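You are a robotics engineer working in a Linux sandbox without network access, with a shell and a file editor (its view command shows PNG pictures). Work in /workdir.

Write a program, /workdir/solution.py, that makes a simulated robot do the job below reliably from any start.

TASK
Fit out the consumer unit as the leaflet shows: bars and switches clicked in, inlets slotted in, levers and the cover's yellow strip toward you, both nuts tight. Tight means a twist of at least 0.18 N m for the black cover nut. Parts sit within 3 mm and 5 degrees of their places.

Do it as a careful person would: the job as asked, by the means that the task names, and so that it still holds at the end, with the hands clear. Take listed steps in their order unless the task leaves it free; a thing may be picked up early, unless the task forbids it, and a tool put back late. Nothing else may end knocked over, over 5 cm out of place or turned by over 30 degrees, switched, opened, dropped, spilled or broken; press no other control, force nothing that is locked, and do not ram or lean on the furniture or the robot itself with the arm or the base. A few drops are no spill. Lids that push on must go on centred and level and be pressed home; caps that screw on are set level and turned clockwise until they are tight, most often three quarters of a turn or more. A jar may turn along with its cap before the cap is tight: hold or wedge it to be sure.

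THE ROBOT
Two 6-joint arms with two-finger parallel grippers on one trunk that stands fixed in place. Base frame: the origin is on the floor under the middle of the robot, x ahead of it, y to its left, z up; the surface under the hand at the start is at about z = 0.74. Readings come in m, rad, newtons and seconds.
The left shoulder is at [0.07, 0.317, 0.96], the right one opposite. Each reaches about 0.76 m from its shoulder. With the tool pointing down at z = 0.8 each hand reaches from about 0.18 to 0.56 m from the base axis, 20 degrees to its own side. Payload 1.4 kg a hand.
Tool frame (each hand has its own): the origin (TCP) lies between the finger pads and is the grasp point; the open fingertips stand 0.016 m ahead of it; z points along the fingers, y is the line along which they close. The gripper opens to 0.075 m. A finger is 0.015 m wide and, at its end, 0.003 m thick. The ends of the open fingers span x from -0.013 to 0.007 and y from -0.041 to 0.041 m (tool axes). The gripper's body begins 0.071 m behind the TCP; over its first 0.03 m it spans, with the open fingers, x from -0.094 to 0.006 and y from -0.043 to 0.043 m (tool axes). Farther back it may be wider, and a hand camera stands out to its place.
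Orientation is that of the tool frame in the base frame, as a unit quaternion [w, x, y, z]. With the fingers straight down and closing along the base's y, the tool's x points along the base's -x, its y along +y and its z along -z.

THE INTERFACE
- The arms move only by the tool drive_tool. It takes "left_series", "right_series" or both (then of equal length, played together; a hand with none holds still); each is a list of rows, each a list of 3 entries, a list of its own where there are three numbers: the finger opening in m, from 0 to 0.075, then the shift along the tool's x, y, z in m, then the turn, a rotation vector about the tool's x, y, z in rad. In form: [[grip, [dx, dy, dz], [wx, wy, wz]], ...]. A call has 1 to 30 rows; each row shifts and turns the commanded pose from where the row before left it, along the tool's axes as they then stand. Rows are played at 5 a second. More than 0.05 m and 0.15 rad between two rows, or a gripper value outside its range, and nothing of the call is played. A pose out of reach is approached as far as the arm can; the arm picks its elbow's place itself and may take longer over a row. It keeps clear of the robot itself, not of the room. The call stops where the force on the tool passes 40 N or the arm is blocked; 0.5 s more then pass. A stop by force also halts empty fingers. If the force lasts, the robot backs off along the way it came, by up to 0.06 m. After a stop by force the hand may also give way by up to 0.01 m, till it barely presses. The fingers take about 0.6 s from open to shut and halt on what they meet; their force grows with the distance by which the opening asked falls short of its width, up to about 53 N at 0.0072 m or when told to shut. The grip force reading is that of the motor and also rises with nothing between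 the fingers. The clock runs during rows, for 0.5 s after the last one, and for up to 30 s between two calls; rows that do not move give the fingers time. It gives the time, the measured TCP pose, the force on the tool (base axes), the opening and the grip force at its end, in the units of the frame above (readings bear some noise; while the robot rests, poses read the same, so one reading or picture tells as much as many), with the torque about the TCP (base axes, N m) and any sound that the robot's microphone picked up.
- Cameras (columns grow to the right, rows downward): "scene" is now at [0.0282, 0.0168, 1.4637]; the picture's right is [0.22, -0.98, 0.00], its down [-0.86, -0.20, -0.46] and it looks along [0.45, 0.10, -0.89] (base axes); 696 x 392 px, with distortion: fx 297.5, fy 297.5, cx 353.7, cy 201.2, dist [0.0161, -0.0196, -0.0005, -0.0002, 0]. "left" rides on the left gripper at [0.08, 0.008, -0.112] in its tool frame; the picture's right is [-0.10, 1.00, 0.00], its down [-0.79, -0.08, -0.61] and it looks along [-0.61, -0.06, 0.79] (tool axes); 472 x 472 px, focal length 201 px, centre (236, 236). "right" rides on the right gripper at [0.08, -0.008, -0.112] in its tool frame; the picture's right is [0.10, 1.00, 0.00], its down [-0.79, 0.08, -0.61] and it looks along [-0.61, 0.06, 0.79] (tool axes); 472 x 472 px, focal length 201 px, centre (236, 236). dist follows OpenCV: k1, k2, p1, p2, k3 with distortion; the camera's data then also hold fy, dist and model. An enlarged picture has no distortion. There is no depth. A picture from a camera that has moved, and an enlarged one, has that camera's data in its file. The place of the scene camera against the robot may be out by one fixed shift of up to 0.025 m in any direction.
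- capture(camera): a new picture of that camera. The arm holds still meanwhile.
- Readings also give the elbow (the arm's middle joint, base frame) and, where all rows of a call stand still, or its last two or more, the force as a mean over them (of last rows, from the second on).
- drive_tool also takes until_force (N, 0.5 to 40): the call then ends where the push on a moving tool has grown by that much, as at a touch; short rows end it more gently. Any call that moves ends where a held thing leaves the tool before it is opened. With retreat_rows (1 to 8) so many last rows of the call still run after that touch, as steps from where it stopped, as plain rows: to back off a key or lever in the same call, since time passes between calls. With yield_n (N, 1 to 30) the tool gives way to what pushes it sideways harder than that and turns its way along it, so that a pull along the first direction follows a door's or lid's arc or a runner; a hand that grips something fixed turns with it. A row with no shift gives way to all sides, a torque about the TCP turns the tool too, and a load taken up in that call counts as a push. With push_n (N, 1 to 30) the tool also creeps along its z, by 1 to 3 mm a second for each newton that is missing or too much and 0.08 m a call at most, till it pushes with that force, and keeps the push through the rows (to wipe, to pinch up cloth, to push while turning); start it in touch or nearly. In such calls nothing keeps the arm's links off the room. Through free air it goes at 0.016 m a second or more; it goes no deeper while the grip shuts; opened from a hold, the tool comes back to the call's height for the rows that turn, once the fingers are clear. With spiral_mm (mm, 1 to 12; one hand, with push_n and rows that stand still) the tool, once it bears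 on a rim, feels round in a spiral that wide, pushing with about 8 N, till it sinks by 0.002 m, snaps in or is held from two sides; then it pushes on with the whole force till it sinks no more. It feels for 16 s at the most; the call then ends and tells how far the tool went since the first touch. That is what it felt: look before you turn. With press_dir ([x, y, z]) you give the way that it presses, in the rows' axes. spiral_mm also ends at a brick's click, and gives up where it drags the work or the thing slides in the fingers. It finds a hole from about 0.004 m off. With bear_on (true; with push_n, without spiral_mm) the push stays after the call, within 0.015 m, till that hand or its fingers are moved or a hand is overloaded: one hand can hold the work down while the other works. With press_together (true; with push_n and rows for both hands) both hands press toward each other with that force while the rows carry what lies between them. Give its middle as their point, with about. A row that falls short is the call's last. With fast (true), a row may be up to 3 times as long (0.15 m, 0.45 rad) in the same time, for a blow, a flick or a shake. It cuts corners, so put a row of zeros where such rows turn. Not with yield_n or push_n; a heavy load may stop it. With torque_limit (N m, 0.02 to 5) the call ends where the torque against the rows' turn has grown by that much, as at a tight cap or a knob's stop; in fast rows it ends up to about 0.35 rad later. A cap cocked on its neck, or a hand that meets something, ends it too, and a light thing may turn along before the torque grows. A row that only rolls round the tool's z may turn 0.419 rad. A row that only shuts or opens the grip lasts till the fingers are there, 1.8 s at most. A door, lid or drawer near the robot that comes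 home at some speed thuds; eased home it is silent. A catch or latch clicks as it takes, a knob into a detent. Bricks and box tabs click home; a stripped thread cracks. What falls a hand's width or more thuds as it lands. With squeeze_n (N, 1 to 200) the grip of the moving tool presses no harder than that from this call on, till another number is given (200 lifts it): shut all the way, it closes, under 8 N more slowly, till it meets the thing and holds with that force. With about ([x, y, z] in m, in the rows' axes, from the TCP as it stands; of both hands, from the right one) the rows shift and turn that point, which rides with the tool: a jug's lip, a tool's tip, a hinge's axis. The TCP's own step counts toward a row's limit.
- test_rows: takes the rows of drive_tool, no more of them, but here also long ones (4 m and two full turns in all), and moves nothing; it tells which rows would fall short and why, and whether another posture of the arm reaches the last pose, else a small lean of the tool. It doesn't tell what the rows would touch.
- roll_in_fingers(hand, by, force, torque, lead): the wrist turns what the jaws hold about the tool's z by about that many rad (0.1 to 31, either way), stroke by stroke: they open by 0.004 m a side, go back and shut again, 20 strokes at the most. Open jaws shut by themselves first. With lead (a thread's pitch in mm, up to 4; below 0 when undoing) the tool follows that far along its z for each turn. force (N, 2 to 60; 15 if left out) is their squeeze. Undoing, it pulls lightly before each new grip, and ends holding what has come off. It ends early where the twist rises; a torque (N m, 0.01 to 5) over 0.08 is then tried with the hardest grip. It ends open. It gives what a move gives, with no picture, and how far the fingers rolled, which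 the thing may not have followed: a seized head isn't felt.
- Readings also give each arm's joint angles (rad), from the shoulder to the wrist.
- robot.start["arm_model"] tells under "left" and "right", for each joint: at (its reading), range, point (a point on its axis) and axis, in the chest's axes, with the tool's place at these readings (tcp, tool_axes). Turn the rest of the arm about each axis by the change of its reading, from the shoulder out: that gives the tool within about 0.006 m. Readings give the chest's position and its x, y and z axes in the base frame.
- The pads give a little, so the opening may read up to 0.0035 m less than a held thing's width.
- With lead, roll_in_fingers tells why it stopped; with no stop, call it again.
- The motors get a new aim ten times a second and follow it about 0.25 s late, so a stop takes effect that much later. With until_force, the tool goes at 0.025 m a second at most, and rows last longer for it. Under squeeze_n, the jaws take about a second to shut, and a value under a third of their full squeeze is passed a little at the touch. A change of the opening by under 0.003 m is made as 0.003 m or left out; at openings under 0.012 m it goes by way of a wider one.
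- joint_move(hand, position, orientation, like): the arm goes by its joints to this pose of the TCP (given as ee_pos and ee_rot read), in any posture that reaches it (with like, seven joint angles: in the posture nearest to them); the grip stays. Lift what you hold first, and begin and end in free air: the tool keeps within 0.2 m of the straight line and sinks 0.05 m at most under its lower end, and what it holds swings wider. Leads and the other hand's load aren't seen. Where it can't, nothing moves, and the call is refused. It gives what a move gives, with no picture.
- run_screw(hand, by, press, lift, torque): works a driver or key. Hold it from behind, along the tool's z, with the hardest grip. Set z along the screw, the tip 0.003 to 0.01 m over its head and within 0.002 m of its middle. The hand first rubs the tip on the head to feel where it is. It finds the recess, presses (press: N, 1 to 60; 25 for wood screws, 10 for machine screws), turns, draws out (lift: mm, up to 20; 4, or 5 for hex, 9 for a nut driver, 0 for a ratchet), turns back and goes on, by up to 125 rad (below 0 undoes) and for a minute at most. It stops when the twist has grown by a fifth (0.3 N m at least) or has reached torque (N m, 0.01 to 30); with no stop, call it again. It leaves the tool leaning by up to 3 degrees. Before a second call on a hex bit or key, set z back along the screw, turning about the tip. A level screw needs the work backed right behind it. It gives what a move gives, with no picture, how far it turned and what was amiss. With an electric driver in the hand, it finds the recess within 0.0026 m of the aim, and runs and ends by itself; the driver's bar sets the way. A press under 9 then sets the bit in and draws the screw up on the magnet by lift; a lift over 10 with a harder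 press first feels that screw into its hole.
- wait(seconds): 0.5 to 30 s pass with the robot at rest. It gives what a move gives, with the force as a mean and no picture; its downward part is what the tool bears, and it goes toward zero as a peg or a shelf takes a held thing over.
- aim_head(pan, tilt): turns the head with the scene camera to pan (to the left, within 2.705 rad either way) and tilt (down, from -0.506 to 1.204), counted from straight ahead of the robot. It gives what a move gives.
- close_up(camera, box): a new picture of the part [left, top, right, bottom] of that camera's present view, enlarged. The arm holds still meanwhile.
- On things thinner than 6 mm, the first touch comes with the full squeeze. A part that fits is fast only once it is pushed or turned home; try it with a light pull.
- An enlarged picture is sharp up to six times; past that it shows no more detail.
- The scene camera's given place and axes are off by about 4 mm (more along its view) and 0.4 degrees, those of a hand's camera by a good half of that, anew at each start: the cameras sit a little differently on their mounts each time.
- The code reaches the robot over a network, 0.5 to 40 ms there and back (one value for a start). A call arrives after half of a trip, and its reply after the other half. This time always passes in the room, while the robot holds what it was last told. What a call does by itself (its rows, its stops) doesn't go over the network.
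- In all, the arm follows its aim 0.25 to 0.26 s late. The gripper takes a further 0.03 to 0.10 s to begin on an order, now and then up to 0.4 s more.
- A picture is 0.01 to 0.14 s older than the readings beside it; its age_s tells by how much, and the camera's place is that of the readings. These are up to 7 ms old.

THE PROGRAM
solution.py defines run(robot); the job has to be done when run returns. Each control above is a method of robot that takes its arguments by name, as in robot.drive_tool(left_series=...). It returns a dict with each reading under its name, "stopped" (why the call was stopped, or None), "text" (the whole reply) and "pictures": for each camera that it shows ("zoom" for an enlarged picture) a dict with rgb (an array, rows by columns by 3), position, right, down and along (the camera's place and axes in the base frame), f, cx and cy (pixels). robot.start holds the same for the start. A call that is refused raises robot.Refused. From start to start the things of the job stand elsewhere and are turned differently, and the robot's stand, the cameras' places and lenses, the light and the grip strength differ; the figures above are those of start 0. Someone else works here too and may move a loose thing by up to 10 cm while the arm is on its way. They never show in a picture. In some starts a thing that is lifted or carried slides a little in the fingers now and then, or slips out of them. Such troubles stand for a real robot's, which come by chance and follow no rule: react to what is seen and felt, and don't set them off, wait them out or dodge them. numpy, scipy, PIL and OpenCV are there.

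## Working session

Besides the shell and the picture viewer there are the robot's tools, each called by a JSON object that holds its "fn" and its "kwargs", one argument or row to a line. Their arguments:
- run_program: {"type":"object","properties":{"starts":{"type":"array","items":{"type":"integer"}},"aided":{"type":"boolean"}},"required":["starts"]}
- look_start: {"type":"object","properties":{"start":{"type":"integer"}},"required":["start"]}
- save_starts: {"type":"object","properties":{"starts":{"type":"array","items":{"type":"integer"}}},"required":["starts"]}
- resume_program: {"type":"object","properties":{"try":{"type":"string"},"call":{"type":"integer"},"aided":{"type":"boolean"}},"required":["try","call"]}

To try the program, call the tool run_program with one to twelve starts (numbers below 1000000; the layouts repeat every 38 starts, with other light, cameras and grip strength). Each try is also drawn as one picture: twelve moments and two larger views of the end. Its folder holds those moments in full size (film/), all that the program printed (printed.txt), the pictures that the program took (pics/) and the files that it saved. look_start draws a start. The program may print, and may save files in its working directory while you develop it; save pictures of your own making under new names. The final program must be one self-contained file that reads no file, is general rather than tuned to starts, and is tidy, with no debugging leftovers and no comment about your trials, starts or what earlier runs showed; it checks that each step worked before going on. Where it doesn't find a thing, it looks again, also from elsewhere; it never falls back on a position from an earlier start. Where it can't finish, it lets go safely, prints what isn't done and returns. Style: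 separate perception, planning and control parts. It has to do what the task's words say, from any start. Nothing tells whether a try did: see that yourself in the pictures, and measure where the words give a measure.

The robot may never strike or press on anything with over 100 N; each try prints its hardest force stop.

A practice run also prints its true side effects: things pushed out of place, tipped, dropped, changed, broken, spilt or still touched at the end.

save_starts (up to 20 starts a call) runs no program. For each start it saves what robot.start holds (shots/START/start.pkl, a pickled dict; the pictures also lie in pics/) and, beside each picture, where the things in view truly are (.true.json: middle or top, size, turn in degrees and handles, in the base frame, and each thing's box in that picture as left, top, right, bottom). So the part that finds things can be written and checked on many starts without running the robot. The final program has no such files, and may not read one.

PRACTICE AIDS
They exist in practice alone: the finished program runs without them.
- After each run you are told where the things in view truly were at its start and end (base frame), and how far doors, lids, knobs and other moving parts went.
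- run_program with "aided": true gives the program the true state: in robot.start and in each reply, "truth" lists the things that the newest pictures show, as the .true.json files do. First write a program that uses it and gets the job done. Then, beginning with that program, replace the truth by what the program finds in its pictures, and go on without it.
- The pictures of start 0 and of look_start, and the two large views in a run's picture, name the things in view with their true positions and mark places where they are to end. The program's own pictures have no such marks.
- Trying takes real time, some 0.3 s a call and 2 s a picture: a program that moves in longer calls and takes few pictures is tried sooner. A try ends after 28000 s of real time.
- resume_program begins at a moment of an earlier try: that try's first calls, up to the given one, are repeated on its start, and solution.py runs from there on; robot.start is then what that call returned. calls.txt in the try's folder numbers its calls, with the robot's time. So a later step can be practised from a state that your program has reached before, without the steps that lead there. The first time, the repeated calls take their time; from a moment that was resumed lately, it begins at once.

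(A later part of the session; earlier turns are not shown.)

```bash
cd /workdir/dev; sed -n 300,600p src/j_job.py
```

```text
    def snaps(self):
        return sum(arm.snaps for arm in self.arms.values())

    def close_latches(self, part):
        """Presses on the last parts until as many latches have been heard to take as there are parts."""
        parts = [body for body in self.world.bodies if body.fixed and body.kind in LATCHING]

        def lacking():
            return len(parts) - self.snaps() + sum(arm.pops for arm in self.arms.values())

        for body in parts[:-5:-1]:
            if lacking() > self.unheard_latches:
                self.press_home(body)
            if self.snaps() == self.snaps_before_part:
                self.count_as_loose(part)
                raise Trouble("the %s does not click in" % part.kind)
        self.unheard_latches = lacking()
        say("  latches lacking", lacking())

    def press_home(self, body):
        """Presses on the middle of a part with the shut fingers, clear of its lever and button."""
        spot = (0, 0, 26) if body.kind in BARS else (0, 1, 66.4)
        plan = self.planner.poke(apply(body.T, np.array(spot) * MM))
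        if plan:
            hand, tool = plan
            self.use(hand)
            self.arm.grip, snaps = 0, self.snaps()
            self.travel(self.arm.joints_for(raised(tool, 0.04)))
            self.look()
            say("  poke", hand, 'tilt %.0f' % (np.arccos(-tool[2, 2]) / DEG))
            self.arm.move(raised(tool, 0.015), tool, touching=True)
            self.press_until_snap(snaps, 2 * PAD)
            self.arm.move(raised(tool, 0.04))

    def proud(self, seat):
        """How far the higher end of the held thing is above its seat."""
        half = self.arm.held.shape.high[0]
        return apply(inv(seat) @ self.arm.held_pose, np.outer(SIDES, half * EX))[:, 2].max()

    def sits(self, body, seat):
        """Whether the hand's camera shows a thing in its seat, and not rather some way above it."""
        picture, twin = self.look().picture, Body(body.kind, seat)
        others, seated, high = near(body, self.world.bodies) + self.arm.fingers(), 0, 0
        for twin.T in (raised(seat, height * MM) for height in (0, 5, 10, 20)):
            freedom = Freedom([twin], twin.middle, (0.4 * MM, 0.4 * MM, 2 * MM))
            support = Fit([picture], [twin], [freedom], others, (8, 5, 3)).support()[0]
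            if twin.T[2, 3] - seat[2, 3] < 3 * MM:
                seated = max(seated, support)
            else:
                high = max(high, support)
        say("  sits", seated, high)
        return seated > max(0.25 if body.kind == "inlet" else 0.52, high - 0.15)

    def insert(self, step, seat):
        """Tries to bring the held thing home from above; later tries aim against the misses and ever farther aside."""
        misses = np.zeros(3)
        for count in range(14 if step.kind in ("nut", "cover") else 6):
            aim = rot(2.4 * count * EZ) @ EX * 0.45 * MM * np.sqrt(count) - misses / (count + 1)
            snaps = self.snaps()
            self.lower_into_mouth(step, raised(seat @ pose(aim), step.mouth))
            say("  seen", err(seat, self.arm.held_pose), "bend", self.arm.kinematics.bend(self.arm.q))
            misses += 0.7 * np.clip(self.off(seat) - aim, -5 * MM, 5 * MM) * (1, 1, 0)
            if self.click_in(seat, snaps) if step.kind in LATCHING else self.slide_in(step, seat):
                return True
            self.carry(raised(seat, step.mouth + 12 * MM))
            self.look()
        return False

    def lower_into_mouth(self, step, T):
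        if step.kind == "inlet":
            self.rock_in(T)
        else:
            self.hover(raised(T, 5 * MM), 1.2 * MM if step.kind in LATCHING else 0.8 * MM)
            self.carry(raised(T, -7 * MM), speed=0.1, touching=True)
        self.look()

    def click_in(self, seat, snaps_before):
        """Presses the held part on until it snaps; a leaning one is only laid on, as it would jump the rail."""
        snapped = self.snaps() > snaps_before
        if np.abs(self.off(seat)[:2]).max() > (6 if snapped else 2.7) * MM or self.proud(seat) > 8 * MM:
            return False
        if not snapped and seat[2, 1] > 0.02:
            return self.proud(seat) < 3 * MM and self.off(seat)[1] > -1.5 * MM
        if not snapped:
            self.press_until_snap(snaps_before, PAD)
        return self.snaps() > snaps_before

    def slide_in(self, step, seat):
        """Lowers the held part to its seat if its guides have taken it; an inlet may drop the last bit."""
        if np.abs(self.off(seat)[:2]).max() > 4.5 * MM or self.proud(seat) > max(step.mouth - 2 * MM, 2.5 * MM):
            return False
        for depth in (2 * MM, 8 * MM):
            self.carry(raised(seat, -depth), speed=0.15, touching=True)
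            say("  seat", err(seat, self.arm.held_pose))
            if self.proud(seat) < 2.5 * MM:
                return True
        return step.kind == "inlet" and self.proud(seat) < step.mouth - 8 * MM

    def rock_in(self, T):
        """Dips one end of an inlet into its guide, leans it against that, and lets the other end follow."""
        def way(side):
            stages = ((-1.7, 11, 12), (-1.7, 0, 12), (3, -1, 12), (3, -4, 0), (0, -9, 0))  # mm out, mm up, degrees
            return np.array([T @ pose((side * x * MM, 0, z * MM), rot(side * angle * DEG * EY)) for x, z, angle in stages])

        def ease(poses):
            tool = poses[0] @ inv(self.arm.hold)
            return min(self.arm.model.rough_joints(tool)[1], 0.2) - 0.4 * tool[2, 2]

        above, *rest = max(map(way, SIDES), key=ease)
        self.hover(above, 1.2 * MM)
        self.carry(*rest, speed=0.15, touching=True)

    def press_until_snap(self, snaps_before, point):
        """Bears down ever harder at a point of the tool, and eases off again."""
        arm, start = self.arm, self.arm.command
        try:
            for _ in range(8):
                if self.snaps() > snaps_before or np.linalg.norm(arm.force) > 32:
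                    break
                arm.push(-5 * EZ, point)
            say("  pressed", 5 * _, arm.force, self.snaps() > snaps_before)
            arm.send(np.linspace(arm.command, start, 5)[1:])
        except Trouble:  # a stop takes the load off by itself
            if arm.slipped:
                raise

    def tighten(self, nut):
        """Turns a nut down to the cover, until it sinks no more but stops the hand or makes the fingers slip."""
        plan = self.planner.stroke(nut)
        if not plan:
            raise Trouble("no hand can turn the nut")
        hand, stroke = plan
        say("stroke", hand, len(stroke), 'tilt %.0f' % (np.arccos(-stroke[0, 2, 2]) / DEG))
        self.use(hand)
        self.arm.grip = 2 * (nut.shape.high[0] + FINGER_GAP)
        self.travel(self.arm.joints_for(raised(nut.T @ stroke[0], Planner.LIFT)))
        self.look()
        self.arm.move(nut.T @ stroke[0])
        mark, idle = np.inf, 0  # the last height that was a gain, and the turns made in vain since
        while idle < 4:
            height = self.nut_height(nut)
            if height < mark - 0.35 * MM:
                mark, idle = height, 0
            if idle > 1.1 and height < 2.2 * MM:
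                self.arm.move(raised(self.arm.pose, Planner.LIFT))
                return
            turns, stopped = self.turn_once(nut, stroke)
            idle += max(turns, 0.3 * stopped, 0.05)
        raise Trouble("the nut does not get tight")

    def nut_height(self, nut):
        """Measures how far a nut on its stud is above the cover."""
        picture = self.look().picture
        Fit([picture], [nut], [Freedom([nut], nut.middle, (0, 0, 3 * MM))], self.world.others(nut) + self.arm.fingers(), (12, 6, 3))
        return nut.T[2, 3] - self.world.unit.T[2, 3] - (COVER_SEAT + COVER_TOP) * MM

    def turn_once(self, nut, stroke):
        """Grips, turns, lets go and goes back; gives the turns made, and whether the nut stopped them."""
        arm, ajar = self.arm, self.arm.grip
        arm.set_grip(0, squeeze_n=self.NUT_SQUEEZE)
        try:
            if not 0.02 < arm.opening < 0.028:
                raise Trouble("the fingers did not close on the nut")
            stopped = arm.twist(raised(nut.T, -1.5 * MM) @ stroke, self.NUT_TORQUE)
            done = np.argmin([gap(arm.pose, T)[1] for T in nut.T @ stroke])
            say("  twist", stopped, done, 'h', (nut.T[2, 3] - self.world.unit.T[2, 3]) / MM - COVER_SEAT - COVER_TOP, err(nut.T @ stroke[done], arm.pose), arm.force, arm.reply[arm.hand + "_ft_torque"][2], arm.opening / MM)
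        finally:
            arm.set_grip(ajar, squeeze_n=200)
        arm.move(*nut.T @ stroke[done::-1], speed=1.1)
        return done / 24, stopped

    def choose(self, step):
        """The thing to move next, and how: the cheapest part for the step, or what has to give way to it."""
        place, planner = self.world.unit.T @ step.place, self.planner
        options = [(move, body) for body in self.world.loose(step.kind) if (move := planner.next_move(body, place))]
        if not options:
            raise Trouble("no %s is within reach" % step.kind)
        move, body = min(options, key=lambda option: option[0].cost)
        for other in planner.hemmed_in(body, place) if move.aim == "mount" else ():
            if rescue := planner.next_move(other):
                move, body = rescue, other
        keep = {}
        while move and move.blockers:
            keep[body] = move
            body = move.blockers[0]
            move = planner.next_move(body, None, keep)
        if not move:
            raise Trouble("a %s is in the way" % body.kind)
        return body, move

    def back_off(self):
        """Notes what has slipped out of the fingers, and raises the hand from the work."""
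        arm = self.arm
        if arm and arm.held and (arm.slipped or arm.opening < 3 * MM):
            arm.held.T = arm.held_pose
            self.world.lose(arm.held)
            arm.take(None)
            arm.set_grip(arm.opening + 2 * FINGER_GAP)
        if arm and arm.pose[2, 3] < TABLE_Z + 0.11:
            arm.move(raised(arm.pose, Planner.LIFT))

    def empty_hands(self):
        """Puts what is held on a free spot, or else back where it was taken."""
        for arm in self.arms.values():
            if arm.held:
                self.use(arm.hand)
                last = self.taken
                back = last._replace(place=last.pick, target=last.source)
                self.set_down(self.planner.first_move(Body(arm.held.kind, last.source), grasp=last.grasp) or back)

    def recover(self):
        """Gets back to empty hands and a known table."""
        self.back_off()
        if not self.missing():
            self.empty_hands()
        self.take_stock()
        self.empty_hands()

    def fetch(self, step):
        """Makes the next move that brings a part toward a step's place."""
        body, move = self.choose(step)
        say(step.name, "call", self.robot.n, body.kind, body.middle / MM, move.hand, move.cost, move.aim.replace("mount", "final"), 'tilt %.0f' % (np.arccos(-move.pick[2, 2]) / DEG), move.width / MM, 'skew %.0f lean %.0f' % (abs(move.skew) / DEG, move.target[2, 1] / DEG * (move.aim == "mount")))
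        due = self.close_on(body, move)
        if due is not None and move.aim == "drag":
            self.drag(body, move)
        elif due is not None:
            self.lift(body, move, due)
            if move.aim == "mount":
                self.mount(step, move)
            else:
                self.set_down(move)

    def advance(self, step):
        """Does the next thing that a step needs; tells whether the step is done."""
        checkpoint(self, "move", step)
        part = self.world.part_for(step)
        if not part:
            self.fetch(step)
        elif step.kind in LATCHING:
            self.close_latches(part)
        elif step.kind == "nut":
            self.tighten(part)
        return bool(part)

    def do(self, step):
        """Advances a step until it is done, and recovers from what goes wrong on the way."""
        reason, troubled = "it takes too many moves", False
        for _ in range(18):
            try:
                if troubled:
                    self.recover()
                    troubled = False
                if self.advance(step):
                    self.steps_done += 1
                    return
            except Trouble as trouble:
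                say("TROUBLE", trouble); count_trouble(step)
                reason, troubled = str(trouble), True
        raise Trouble(reason)

    def finish(self):
        """Leaves the hands empty and clear of the work, and tells what is not done."""
        for action in (self.back_off, self.empty_hands, lambda: self.use(None)) * 2:
            with contextlib.suppress(Trouble, self.robot.Refused):
                action()
        undone = [step.name for step in self.steps[self.steps_done:]]
        undone += ["%d latch(es) not heard to click" % self.unheard_latches] * (self.unheard_latches > 0)
        undone += ["putting down the " + arm.held.kind for arm in self.arms.values() if arm.held]
        print("Not done: %s." % ", ".join(undone) if undone else "The consumer unit is fitted out.")


def run(robot):
    job = Job(robot)
    try:
        job.begin()
        for step in job.steps:
            job.do(step)
    except (Trouble, robot.Refused) as trouble:
        print("Stopping: %s." % trouble)
    finally:
        job.finish()
```

```bash
cd /workdir/dev; cat part.sh; cat why.py; W=200 ./part.sh 042_start58 1 40; echo; W=200 ./part.sh 042_start59 13 50
```

```text
#!/bin/bash
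# part.sh RUN PARTNO nlines [exclude]
awk "/\(part $2\) call/{f=1} f" /workdir/runs/$1/log.txt | grep -Ev "${4:-CK}" | head -$3 | sed 's/  */ /g; s/\[ /[/g; s/drive_tool //; s/\[.heard.\]//' | cut -c1-${W:-130}
# why.py RUN : explain reach options at the last checkpoint
exec(open('/workdir/dev/off.py').read())
run=sys.argv[1]; n=int(sys.argv[2]) if len(sys.argv)>2 else max(int(f[:-4]) for f in os.listdir('/workdir/runs/%s/ck'%run))
job,step=ck(run,n)[:2]; P=job.planner; W=job.world; place=W.unit.T@step.place; g=grasps_of(step.kind)
print(n,step.name,'place',place[:3,3]/MM,'yaw %.0f'%(np.arctan2(W.unit.T[1,0],W.unit.T[0,0])/DEG),[(h,a.model.rough_chain(np.zeros(6))[0][0]/MM) for h,a in job.arms.items()])
for b in W.loose(step.kind):
    S=P._stages(b,place,()); c=P._reach_costs(g,S); role=np.array([s.role for s in S]); c[role=='goal']+=g.mount_cost
    print(' body',b.middle/MM,'yaw %.0f'%(np.arctan2(b.T[1,0],b.T[0,0])/DEG),'spots',[s[:2]/MM for s in P.free_spots(b)])
    for r in ('start','station','goal'):
        before=np.isfinite(c[role==r]).sum((0,2,3))
        for k in np.flatnonzero(role==r):
            o=W.others(b); P._add_clutter(c[k],g,S[k],o,P._prices(o,o if r=='station' else ()))
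            if r=='station' and not W.has_room(b,S[k].T): c[k]=np.inf
        print('  ',r,before,np.isfinite(c[role==r]).sum((0,2,3)), sorted({(h,p,t) for _,h,p,t in np.argwhere(np.isfinite(c[role==r])).tolist()})[:0 if r=='station' else 12])
 98 earth bar (part 1) call 43 earth bar [668.3 429.9 746.5] left 4.68 set down tilt 35 60.00 skew 0 lean 0
 104 look #12 l (0.92,303) corr [-0.4 -0.7 0.4] 0.1
 106 wood nut 0.26 452.90
 109 look #13 l (0.42,284) RR corr [0.0 0.0 0.0] 0.0
 109 at [0.0 0.6 -1.3 -0.1 0.1 -0.1]
 111 opening 0.00
 112 TROUBLE the fingers did not close on the earth bar
 128 review earth bar 0.01 167
 129 found [('earth bar', array([746.3, 481.3, 746.5]), array([0.0, 1.0, 0.0]), (0.8, np.float64(0.87)))] #14
 129 TROUBLE no earth bar is within reach
 140 found [] #15
 140 TROUBLE no earth bar is within reach
 152 found [] #16
 152 TROUBLE no earth bar is within reach
 152 Traceback (most recent call last):
 File "solution.py", line 2521, in do
 if self.advance(step):
 ~~~~~~~~~~~~^^^^^^
 File "solution.py", line 2506, in advance
 self.fetch(step)
 ~~~~~~~~~~^^^^^^
 File "solution.py", line 2489, in fetch
 body, move = self.choose(step)
 ~~~~~~~~~~~^^^^^^
 File "solution.py", line 2445, in choose
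 raise Trouble("no %s is within reach" % step.kind)
<run_path>.Trouble: no earth bar is within reach

During handling of the above exception, another exception occurred:

Traceback (most recent call last):
 File "solution.py", line 2606, in run
 try: _run(Spy(robot))
 ~~~~^^^^^^^^^^^^
 File "solution.py", line 2545, in run
 job.do(step)
 ~~~~~~^^^^^^
 File "solution.py", line 2525, in do
 say("TROUBLE", trouble); count_trouble(step)
 ~~~~~~~~~~~~~^^^^^^

1061 leakage switch (part 13) call 527 breaker [646.9 183.1 776.5] left 1.30 set down tilt 40 17.70 skew 0 lean 0
1076 look #146 l (0.95,284) corr [0.6 0.8 0.4] 0.1
1081 look #147 l (0.86,244) corr [0.0 0.1 0.5] 0.1
1081 at [-0.9 -0.5 -0.8 -0.1 -0.3 -0.2]
1086 look #148 l (0.90,256) corr [-0.6 0.1 -0.5] 0.1 held (0.82,100)
1086 hold [-0.1 0.0 0.2 -0.1 0.2 0.5] 17.40 w 0.87
1093 look #149 l (0.92,401) corr [-0.0 -0.2 -0.1] 0.0 held (0.85,95)
1100 down [-0.9 0.9 1.5 0.2 0.1 0.2] w 0.99
1103 look #150 l (0.94,505) corr [0.0 -0.1 0.0] 0.0
1103 rests (0.94,128)
1104 leakage switch (part 13) call 548 leakage switch [651.5 98.7 757.9] left 3.55 set down tilt 55 44.20 skew 11 lean 0
1108 look #151 l (0.92,607) corr [0.7 0.4 0.8] 0.1
1113 look #152 l (0.84,342) corr [-0.6 0.1 -0.3] 0.0
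1113 at [2.0 -2.0 -1.2 0.3 0.2 -0.1]
1120 opening 51.10
1121 TROUBLE the fingers did not close on the leakage switch
1138 review leakage switch 0.30 111
1139 found [('leakage switch', array([646.6, 95.6, 757.9]), array([1.0, 0.0, 0.0]), (0.92, np.float64(0.93)))] #153
1140 TROUBLE no leakage switch is within reach
1151 found [] #154
1152 TROUBLE no leakage switch is within reach
1162 found [] #155
1163 TROUBLE no leakage switch is within reach
1163 Traceback (most recent call last):
 File "solution.py", line 2521, in do
 if self.advance(step):
 ~~~~~~~~~~~~^^^^^^
 File "solution.py", line 2506, in advance
 self.fetch(step)
 ~~~~~~~~~~^^^^^^
 File "solution.py", line 2489, in fetch
 body, move = self.choose(step)
 ~~~~~~~~~~~^^^^^^
 File "solution.py", line 2445, in choose
 raise Trouble("no %s is within reach" % step.kind)
<run_path>.Trouble: no leakage switch is within reach

During handling of the above exception, another exception occurred:

Traceback (most recent call last):
 File "solution.py", line 2606, in run
 try: _run(Spy(robot))
 ~~~~^^^^^^^^^^^^
 File "solution.py", line 2545, in run
 job.do(step)
 ~~~~~~^^^^^^
 File "solution.py", line 2525, in do
 say("TROUBLE", trouble); count_trouble(step)
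 ~~~~~~~~~~~~~^^^^^^
 File "solution.py", line 2602, in count_trouble
```

```bash
cd /workdir/dev; cat mv.sh; ls /workdir/runs/042_start58 | head -30; ./mv.sh 042_start58 2 1.0 12 13 14; cat src/g_world.py
```

```text
#!/bin/bash
# mv.sh RUNGLOB cols scale n...
d=$(ls -d /workdir/runs/$1* | head -1); c=$2; s=$3; shift 3; f=""; for n in "$@"; do f="$f $d/v/$(printf %03d $n).jpg"; done
python3 /workdir/dev/mont.py /tmp/m.png $c $s $f
calls.txt
ck
film
film.png
log.pkl
log.txt
pics
printed.txt
solution.py
v


class World:
    """What is known of the table and of the things on it."""

    def __init__(self, outline, bodies, trunk, kinds):
        self.bodies, self.trunk, self.kinds = bodies, trunk, kinds
        self.lost_at = []  # where the missing things were last known to be
        self.gaps = []  # where things have ever seemed to be gone
        hull = ConvexHull(outline)
        self.table_edges = hull.equations

    def of_kind(self, kind):
        return [body for body in self.bodies if body.kind == kind]

    @property
    def unit(self):
        return self.of_kind("unit")[0]

    def loose(self, kind=None):
        return [body for body in self.bodies if not body.fixed and kind in (None, body.kind)]

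    def others(self, body):
        return [other for other in self.bodies + [self.trunk] if other is not body]

    def part_for(self, step):
        """The part that sits in a step's place, or None."""
        seated = (body for body in self.of_kind(step.kind) if body.fixed)
        return next((body for body in seated if gap(body.T, self.unit.T @ step.place)[0] < 9 * MM), None)

    def missing(self, held=()):
        known = collections.Counter(body.kind for body in self.bodies + list(held))
        return list((collections.Counter(self.kinds) - known).elements())

    def lose(self, body):
        self.bodies = [other for other in self.bodies if other is not body]
        self.lost_at.append(body.middle)

    def notice_gaps(self, picture, occluders):
        """Counts the loose things as lost in whose place the picture shows bare table; but only once for each place."""
        for body in self.loose():
            corners = apply(body.T, body.shape.corners)
            clear = picture.holds(picture.project(corners)).mean() > 0.5 and unit(picture.T[:3, 3] - body.middle)[2] > 0.45
            if clear and all(np.linalg.norm(place - body.middle) > 5 * MM for place in self.gaps):
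                pixels, _ = picture.grid(corners, 200)
                scenery = Scenery(picture, [body] + near(body, self.bodies, 0.1) + occluders)
                solid, _, shade = scenery.cast(pixels)
                top = (scenery.body[solid] == 0) & (shade[:, 0] > 0.95 * scenery.colour[solid, 0]) & ~scenery.metal[solid]
                wood = (picture.classes_at(pixels[top]) == WOODEN).sum() / (top.sum() + 8)
                if wood > 0.25: say("  wood", body.kind, wood, picture.f)
                if wood > 0.62:
                    self.gaps.append(body.middle)
                    self.lose(body)

    def review(self, picture):
        """Counts the loose things as lost whose edges the picture does not show."""
        for body in self.loose():
            twin = Body(body.kind, body.T)
            support, count = Fit([picture], [twin], [sliding(twin, 2 * MM, 2 * DEG)], self.others(body), (4, 3)).support()
            if support < 0.5 and count > 25:
                say("  review", body.kind, support, count)
                self.lose(body)

    def spots_in_view(self, picture, spots):
        pixels = picture.project(spots)
        return picture.holds(pixels, 0.08 * picture.size) & (Scenery(picture, self.others(None)).cast(pixels)[0] < 0)

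    def hiding_places(self, scene):
        """Spots all over the table, weighted by how likely a thing lies there that the scene picture missed."""
        x, y = np.mgrid[0.14:0.8:0.02, -0.7:0.71:0.02].reshape(2, -1)
        spots = np.column_stack([x, y, np.full_like(x, TABLE_Z + 0.01)])
        spots = spots[(self.inside_table(spots + np.outer(x < 0.25, 0.05 * EX)) > 0) & (slack(spots[:, None], 0.0, self.bodies).min(1) > 0.008)]
        weights = 0.1 + ~self.spots_in_view(scene, spots) + 3 * (spots[:, 0] < 0.22) * (spots[:, 1] > -0.2)
        for place in self.lost_at:
            weights += 5 * np.exp(-(np.linalg.norm((spots - place)[:, :2], axis=1) / 0.1) ** 2)
        return spots, weights

    def inside_table(self, points):
        """How far points lie inside the table's edge."""
        return -(points[:, :2] @ self.table_edges[:, :2].T + self.table_edges[:, 2]).max(1)

    def way_out(self, body):
        """The shift that brings a thing out from under the trunk."""
        points = apply(inv(self.trunk.T) @ body.T, body.shape.points) + (-6 * MM, 0, 0)
        front, side, _ = self.trunk.shape.high
        return (front - points[np.abs(points[:, 1]) < side + 0.012, 0]).max(initial=0) * np.array([1, 0, 0.1])

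    def has_room(self, body, T):
        """Whether a thing could rest at T, on the table and clear of all others."""
        points = apply(T, body.shape.points[:300])
        overhang = 0.03 if body.kind == "cover" else -0.01
        return self.inside_table(points).min() > -overhang and not self.way_out(Body(body.kind, T)).any() and all(
            other.shape.distance(apply(inv(other.T), points), 0.01).min() > 8 * MM for other in self.others(body))
```

View /tmp/m.png

```text
read_image /tmp/m.png failed: ret.returncode=1, ret.stderr=b'convert: the picture is 5582x2196 pixels; each side may be at most 4096\n'
```

```bash
cd /workdir/dev; cat mont.py; ./mv.sh 042_start58 2 0.8 12 13; cp /tmp/m.png /tmp/m1.png; ./mv.sh 042_start58 1 0.5 14
```

```text
import sys, cv2, numpy as np
def montage(files, out, cols=2, scale=1.0):
    ims=[cv2.imread(f) if isinstance(f,str) else f for f in files]
    ims=[cv2.resize(i,None,fx=scale,fy=scale,interpolation=cv2.INTER_CUBIC if scale>1 else cv2.INTER_AREA) for i in ims]
    h=max(i.shape[0] for i in ims); w=max(i.shape[1] for i in ims)
    rows=(len(ims)+cols-1)//cols
    M=np.zeros((rows*h,cols*w,3),np.uint8)
    for k,i in enumerate(ims):
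        M[(k//cols)*h:(k//cols)*h+i.shape[0],(k%cols)*w:(k%cols)*w+i.shape[1]]=i
    cv2.imwrite(out,M)
if __name__=='__main__':
    montage(sys.argv[4:],sys.argv[1],int(sys.argv[2]),float(sys.argv[3]))
```

View /tmp/m1.png

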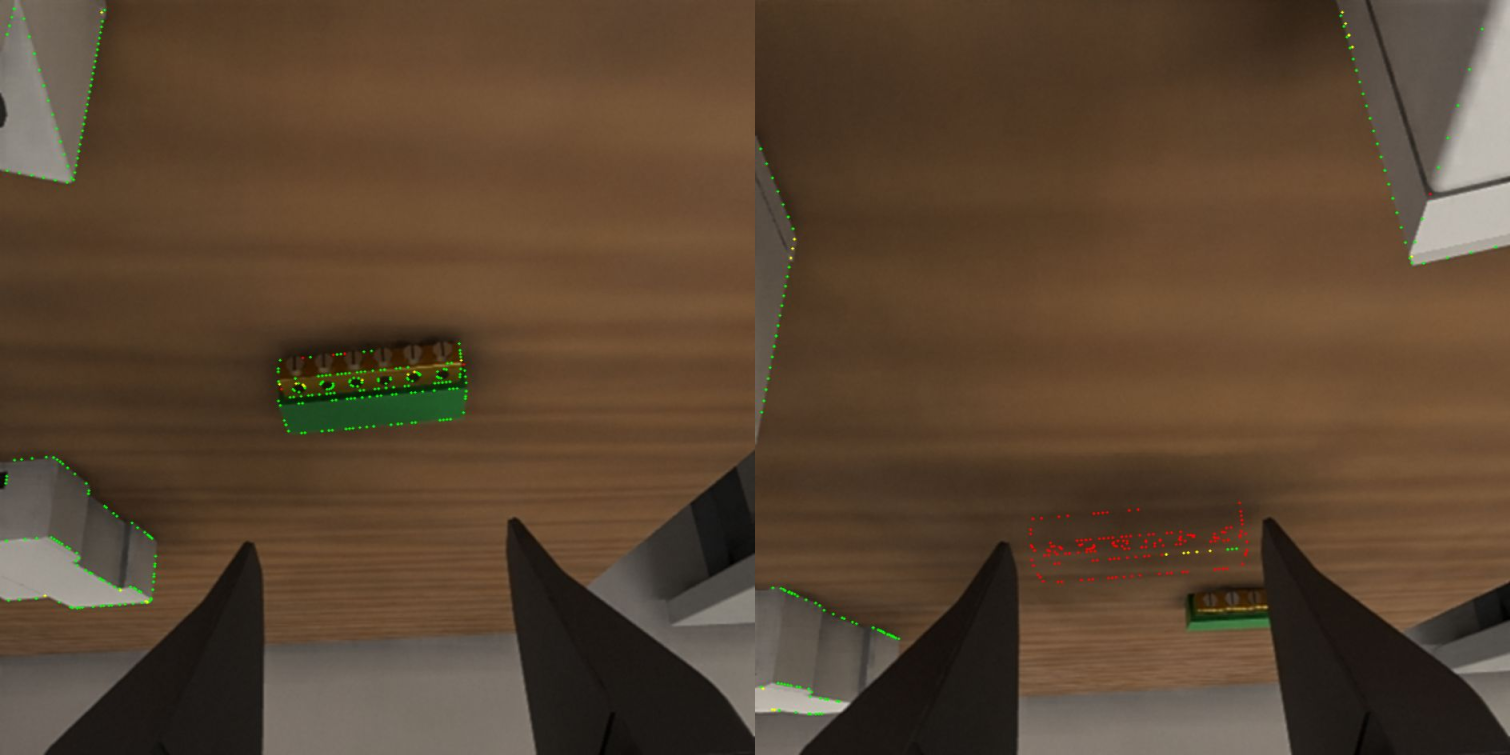

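View /tmp/m.png

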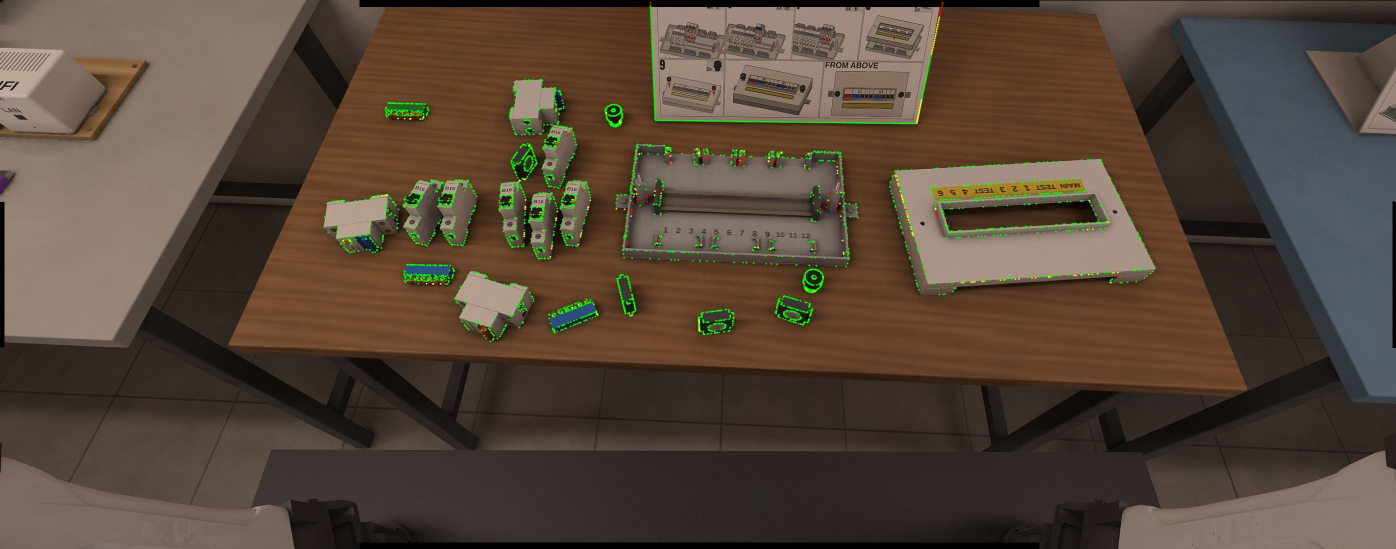

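```bash
cd /workdir/dev; ./mv.sh 042_start59 2 0.8 151 152; cp /tmp/m.png /tmp/m1.png; python3 -c "
import cv2
i=cv2.imread('/workdir/runs/042_start59/v/153.jpg'); print(i.shape); cv2.imwrite('/tmp/m.png', i[0:800,600:2200])"; cat src/c_models.py
```

```text
(1071, 2793, 3)


SIDES = (-1, 1)
UPRIGHT_DISC = (np.pi / 2, 0, 0)

# Places in the unit's frame (mm): x runs along the rail to the right, y away from the robot.
FLOOR, RIM, POST_X, POST_TOP, STUD_TOP = 3.5, 21, 138, 52, 69.5
RAIL_SEAT, PITCH, COVER_SEAT, COVER_TOP = 5.5, 18.2, 22.5, 33
THREAD_START, STUD_FREE = 60.5, 16.5
BAR_X, BAR_Y = (-80, 0, 80), -66
INLET_X, INLET_Y = (-84, -28, 28, 84), 80.1


def switch_shape(modules, colour):
    """A rail switch standing on its feet, with the lever toward -y."""
    w = 9 * modules - 0.15
    solids = [box(w, 41, (5.6, 44), WHITE), box(w, 22.1, (44, 66), WHITE),
              box(w - 2.1, (-16.7, -10.4), (66, 73), colour), box(w - 2, (-18, 0), (66, 66.4), colour)]
    for s in SIDES:
        foot = (17.8 * s, 41 * s)
        solids.append(Solid([rect(w - 1.5, (20.1 * s, 40 * s), 0), rect(w, foot, 2.5), rect(w, foot, 5.6)], WHITE))
        for x in 18 * (np.arange(modules) - (modules - 1) / 2):
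            solids.append(cylinder(x, 32 * s, 3.8, (44, 44.2), STEEL, sharp=False, sides=8))
            solids.append(box((x - 3.9, x + 3.9), (41 * s, 41.2 * s), (20, 30), BLACK))
    if colour == BLUE:
        solids.append(box((4.2, 12.9), (7.2, 16), (66, 67.6), YELLOW))
    return Shape(solids)


def bar_shape(colour):
    solids = [Solid([rect(29, 5.5, 0), rect(30, 6.5, 1), rect(30, 6.5, 16)], colour), box(28, 3.75, (16, 24), BRASS)]
    for x in 9 * (np.arange(6) - 2.5):
        solids.append(cylinder(x, 0, 2.6, (24, 26), STEEL, sharp=False, sides=8))
        solids.append(cylinder(x, 20, 1.95, (-3.85, 3.85), BLACK, sides=8).moved(turn=UPRIGHT_DISC))
    return Shape(solids, 1.2 * MM)


def inlet_shape():
    return Shape([box(17.3, 6.9, (0, 36), SLATE), box(22, 2, (0, 35), SLATE),
                  cylinder(0, 18, 11.5, (-7.4, 7.4), (190, 180, 170)).moved(turn=UPRIGHT_DISC)], 1.2 * MM)


def nut_shape():
    return Shape([cylinder(0, 0, 12.1, (12.5, 26.4), BLACK), cylinder(0, 0, 9, (0, 2.4), BLACK),
                  cylinder(0, 0, 6.7, (2.4, 12.5), BLACK), cylinder(0, 0, 2.75, (26.4, 26.5), SOOT, sides=8)], MM)


def cover_shape():
    """The cover with its window and the collar round it; the yellow strip lies toward -y."""
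    plate, collar = (COVER_TOP - 2.5, COVER_TOP), (COVER_TOP, 46)
    solids = [box(111, (-60, -38), (COVER_TOP, COVER_TOP + 0.2), YELLOW), box(155, (-95, -92), (0, plate[0]), WHITE)]
    for s in SIDES:
        solids += [box(155, (23.5 * s, 95 * s), plate, WHITE), box((111 * s, 155 * s), 23.5, plate, WHITE),
                   box((112 * s, 155 * s), (92, 95), (0, plate[0]), WHITE), box((152 * s, 155 * s), 92, (0, plate[0]), WHITE),
                   box(113.9, (23.5 * s, 26.4 * s), collar, WHITE), box((111 * s, 113.9 * s), 23.5, collar, WHITE),
                   cylinder(POST_X * s, 0, 3.3, (COVER_TOP, COVER_TOP + 0.05), BLACK, sharp=False, sides=8)]
    return Shape(solids, 2.5 * MM)


def pocket(x, y, half_x, half_y, cheek, top, wall, lead):
    """Two U-shaped guides with a lead-in, which take a part by its ends."""
    levels = ((0, FLOOR), (0, top - lead), (lead, top))
    solids = []
    for s in SIDES:
        end = x + s * (half_x + wall)
        across = (y - half_y - wall, y + half_y + wall)
        solids.append(Solid([rect((x + s * (half_x + d), end), across, z) for d, z in levels], GREY))
        for r in SIDES:
            rings = [rect((x + s * cheek, end), (y + r * (half_y + d), y + r * (half_y + wall)), z) for d, z in levels]
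            solids.append(Solid(rings, GREY))
    return solids


def unit_shape():
    solids = [box(155, 95, (0, FLOOR), GREY), box(155, (-95, -92.1), (FLOOR, RIM), GREY),
              box(121, 17.5, (FLOOR, 10.5), STEEL, sharp=False)]
    for s in SIDES:
        stop = [rect((x * s, 118 * s), 22, z) for x, z in ((109.5, FLOOR), (109.5, 25), (112.5, 29.2))]
        solids += [box((152.1 * s, 155 * s), 92.1, (FLOOR, RIM), GREY), Solid(stop, SLATE),
                   box((112 * s, 155 * s), (92.1, 95), (FLOOR, RIM), GREY),
                   box((155 * s, 177 * s), 11.9, (0, FLOOR), GREY),
                   cylinder(POST_X * s, 0, 7, (FLOOR, POST_TOP), GREY),
                   cylinder(POST_X * s, 0, 2.5, (POST_TOP, STUD_TOP), STEEL, sharp=False, sides=8)]
    for x in BAR_X:
        solids += pocket(x, BAR_Y, 30.3, 6.8, 24.4, 9, 2.7, 2.3)
    for x in INLET_X:
        solids += pocket(x, INLET_Y, 22.3, 2.3, 18.3, 27.2, 3.1, 1.8)
    return Shape(solids, 2.5 * MM)


def finger_shape(side):
    """A finger as its hand's camera sees it, in the tool's axes and with the pad at y = 0."""
    levels = ((-62, -94, 4, 30), (-35, -56, 2.5, 20), (-11, -32.5, 1.3, 8), (15, -6.5, 0, 2.5))
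    rings = [[(back, side * inner, z), (5, side * inner, z), (5, side * outer, z), (back, side * (inner + 2), z)][::side]
             for z, back, inner, outer in levels]
    return Shape([Solid(rings[k:k + 2], BLACK, sharp=k == 2) for k in range(3)], MM)


SHAPES = {"finger +": finger_shape(1), "finger -": finger_shape(-1),
          "breaker": switch_shape(1, BLACK), "main switch": switch_shape(2, RED),
          "leakage switch": switch_shape(2, BLUE), "earth bar": bar_shape(GREEN),
          "neutral bar": bar_shape(BLUE), "inlet": inlet_shape(), "nut": nut_shape(),
          "cover": cover_shape(), "unit": unit_shape(),
          "leaflet": Shape([box(210, (0, 2), (0, 305), WHITE)], 2.5 * MM),
          "trunk": Shape([box((-100, 163), 434, (780, 857), BLACK, False), box((-120, 20), 70, (857, 1400), BLACK)], 1)}
WIDE_SWITCHES, BARS = ("main switch", "leakage switch"), ("earth bar", "neutral bar")
SWITCHES = WIDE_SWITCHES + ("breaker",)
LATCHING = BARS + SWITCHES
WEIGHTS = {"main switch": 2.0, "leakage switch": 2.0, "breaker": 1.1, "earth bar": 0.5, "neutral bar": 0.5,
           "inlet": 0.2, "nut": 0.1, "cover": 2.5}


def resting(kind, up, x=0.0, y=0.0, yaw=0.0):
    """The pose of a thing that rests on the table with this axis up and its middle over x, y."""
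    shape = SHAPES[kind]
    R = rot(yaw * EZ) @ Rotation.align_vectors([EZ], [up])[0].as_matrix()
    middle = R @ shape.middle
    return pose((x - middle[0], y - middle[1], TABLE_Z - (shape.corners @ R[2]).min()), R)
```

View /tmp/m1.png

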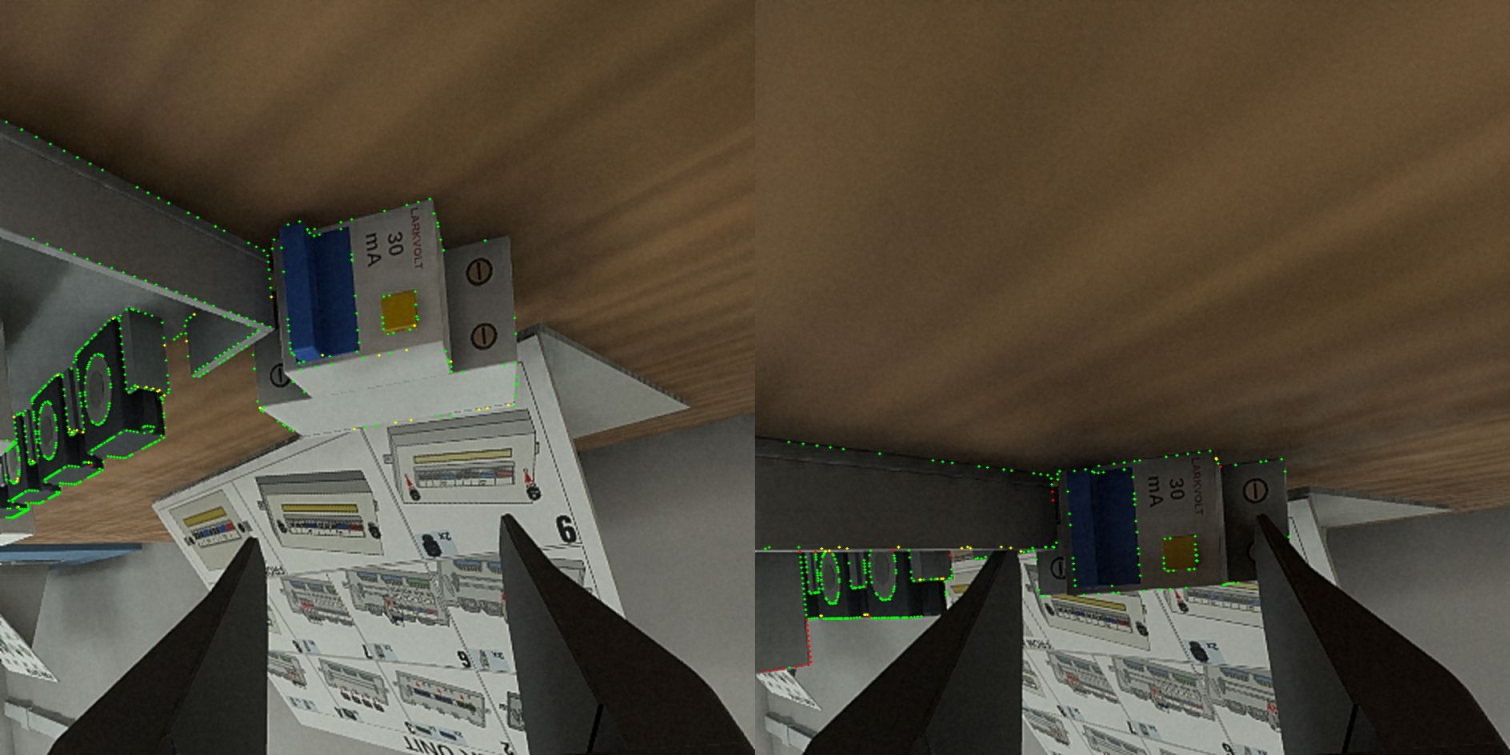

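View /tmp/m.png

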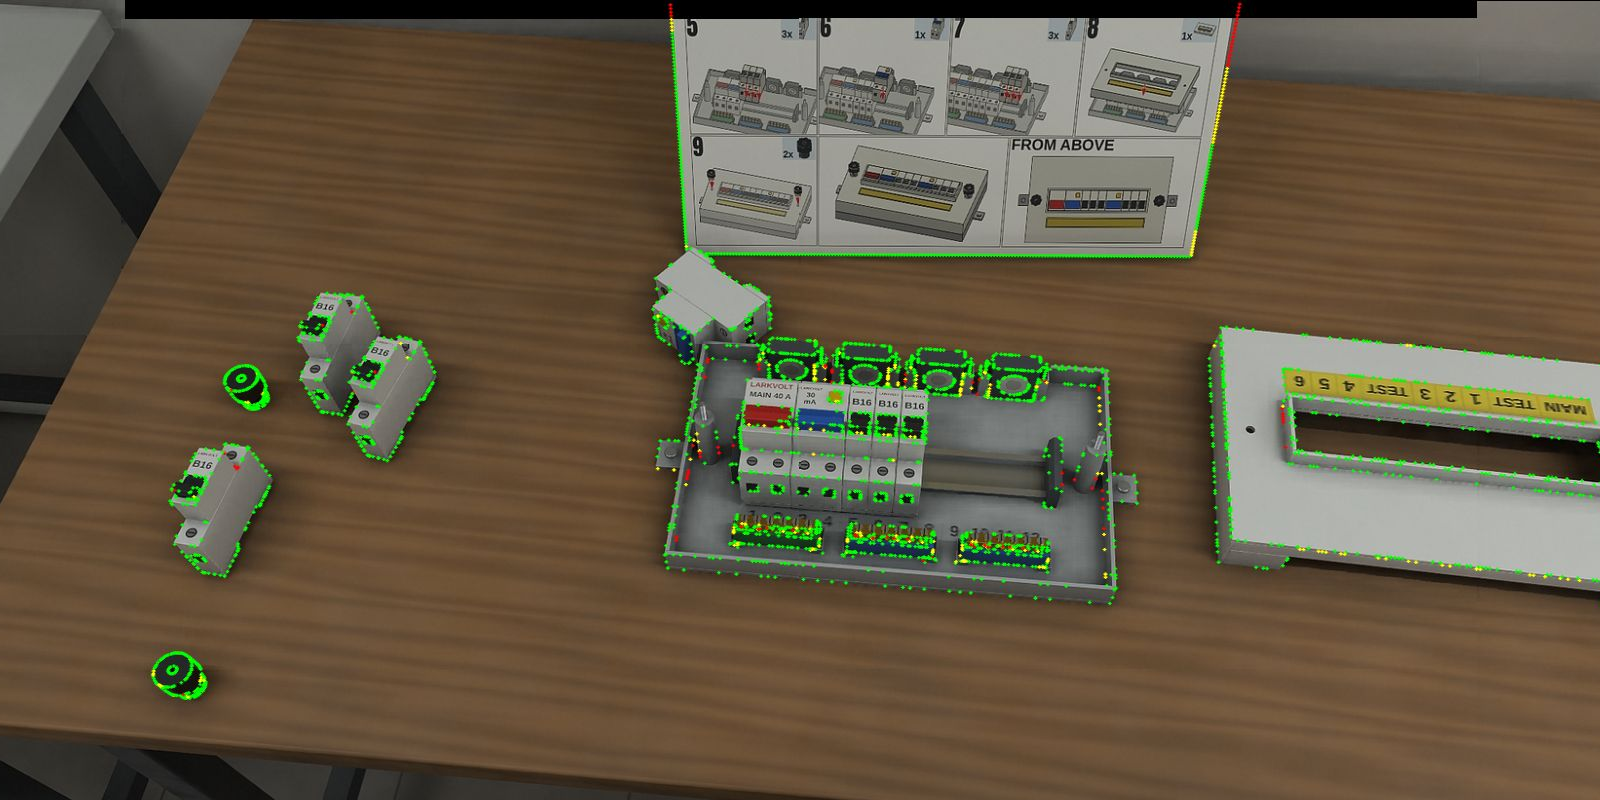

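```bash
cd /workdir/dev; python3 why.py 042_start59; python3 why.py 042_start58; cat off.py; cat p3.py; ls /workdir/runs | tail -60 | tr '\n' ' '
```

```text
596 leakage switch (part 13) place [505.2 -89.8 745.5] yaw -95 [('left', array([ 69.1, 312.5, 958.9])), ('right', array([  62.9, -289.9,  960.3]))]
 body [646.6  95.6 757.9] yaw -40 spots [array([430.0, 240.0]), array([ 325.0, -480.0]), array([340.0,  30.0]), array([505.0, 225.0]), array([ 355.0, -405.0]), array([340.0, -45.0])]
   start [174  13] [20  0] [(0, 7, 43), (0, 7, 44), (0, 7, 45), (0, 7, 46), (0, 7, 47), (0, 7, 48), (0, 9, 43), (0, 9, 44), (0, 9, 45), (0, 9, 46), (0, 9, 47), (0, 9, 48)]
   station [21580 24423] [18285 20268] []
   goal [ 429 1361] [ 173 1186] [(0, 1, 27), (0, 1, 28), (0, 1, 29), (0, 1, 30), (0, 1, 31), (0, 1, 32), (0, 3, 27), (0, 3, 28), (0, 3, 29), (0, 3, 30), (0, 3, 31), (0, 3, 32)]
89 earth bar (part 1) place [504.6  38.7 743.5] yaw -92 [('left', array([ 70.0, 295.7, 959.4])), ('right', array([  82.2, -299.6,  958.6]))]
 body [746.3 481.3 746.5] yaw -92 spots [array([400.0, 540.0]), array([ 445.0, -240.0]), array([415.0,  45.0]), array([430.0, 465.0]), array([ 370.0, -225.0]), array([430.0, -30.0])]
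   start [0 0] [0 0] []
   station [18027 18684] [13443 12301] []
   goal [88 42] [80 42] [(0, 0, 31), (0, 0, 32), (0, 0, 33), (0, 0, 34), (0, 0, 35), (0, 0, 37), (0, 0, 38), (0, 0, 39), (0, 0, 40), (0, 0, 41), (0, 0, 42), (0, 0, 43)]
# offline: load all sources + restore checkpoints
import os,sys,glob
os.environ['OMP_NUM_THREADS']=os.environ['OPENBLAS_NUM_THREADS']='1'
os.makedirs('/tmp/off',exist_ok=True); os.chdir('/tmp/off')
exec(compile(''.join(open(f).read() for f in sorted(glob.glob('/workdir/dev/src/*.py'))+['/workdir/dev/devlib.py']),'/workdir/solution.py','exec'))
class _R: start={}; Refused=Exception
def ck(run,n): return restore(_R,run,n)
def logs(run): return pickle.load(open(glob.glob('/workdir/runs/%s*/log.pkl'%run)[0],'rb'))
_F=sys.stdout
import json
def pics(run):
    """call number -> picture data"""
    d=glob.glob('/workdir/runs/%s*'%run)[0]
    calls=[int(l.split()[0]) for l in open(d+'/calls.txt') if 'close_up' in l]
    files=sorted(glob.glob(d+'/pics/*_zoom.json'),key=lambda f:int(f.split('/')[-1].split('_')[0]))
    return dict(zip(calls[len(calls)-len(files):],files))
def data(f): return dict(json.load(open(f)),rgb=np.ascontiguousarray(cv2.imread(f[:-4]+'png')[:,:,::-1]))
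def scene(run,job,after):
    P=pics(run); n=next(n for n in P if n>=after and all(n+k in P for k in range(12)) and n+12 not in P)
    return Picture(stitched([data(P[n+k]) for k in range(12)]),job.head.colours,job.head.T)
# offline whole-job planning from the first checkpoint of runs, with joint offsets drawn anew
__name__='x'; exec(open('/workdir/dev/p1.py').read())
import re
seed=int(sys.argv[1])
for d in sorted(g for a in sys.argv[2:] for g in glob.glob('/workdir/runs/%s*'%a)):
    run=d.split('/')[-1]; job=ck(run+'/../'+run,min(int(f[:-4]) for f in os.listdir(d+'/ck')))[0]
    W=job.world; M={h:a.model for h,a in job.arms.items()}; r=np.random.default_rng([seed,int(run.split('start')[1])])
    for m in M.values():
        if seed: m.values[9:12]=r.uniform(-1,1,3)*(.07,.07,.05)
    class K(dict):
        first=True
        def values(s):
            if s.first: s.first=False; return []
            return dict.values(s)
    t0=time.time(); o=sim(W,K(M))
    print(run,int(run.split('start')[1])%38,'%.0fs'%(time.time()-t0),' '.join(p for p in re.split(r' (?=\d+:)',o) if p and ('*' in p or '/' not in p or '<' in p or '(' in p)),flush=True)
033_start17 033_start18 033_start19 033_start20 033_start23 033_start45 034_start24 034_start28 034_start32 034_start37 034_start53 034_start56 034_start57 034_start83 035_start2 035_start53 036_start2 036_start24 036_start53 037_start121 037_start21 037_start25 037_start26 037_start29 037_start30 037_start78 037_start94 038_start94 039_start132 039_start159 039_start22 039_start31 039_start33 039_start34 039_start35 039_start36 040_start116 040_start170 040_start60 040_start62 040_start74 040_start84 040_start88 040_start91 041_start112 041_start43 041_start44 041_start47 041_start48 041_start49 041_start51 041_start52 042_start54 042_start55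 042_start58 042_start59 042_start61 042_start63 042_start82 042_start89 
```

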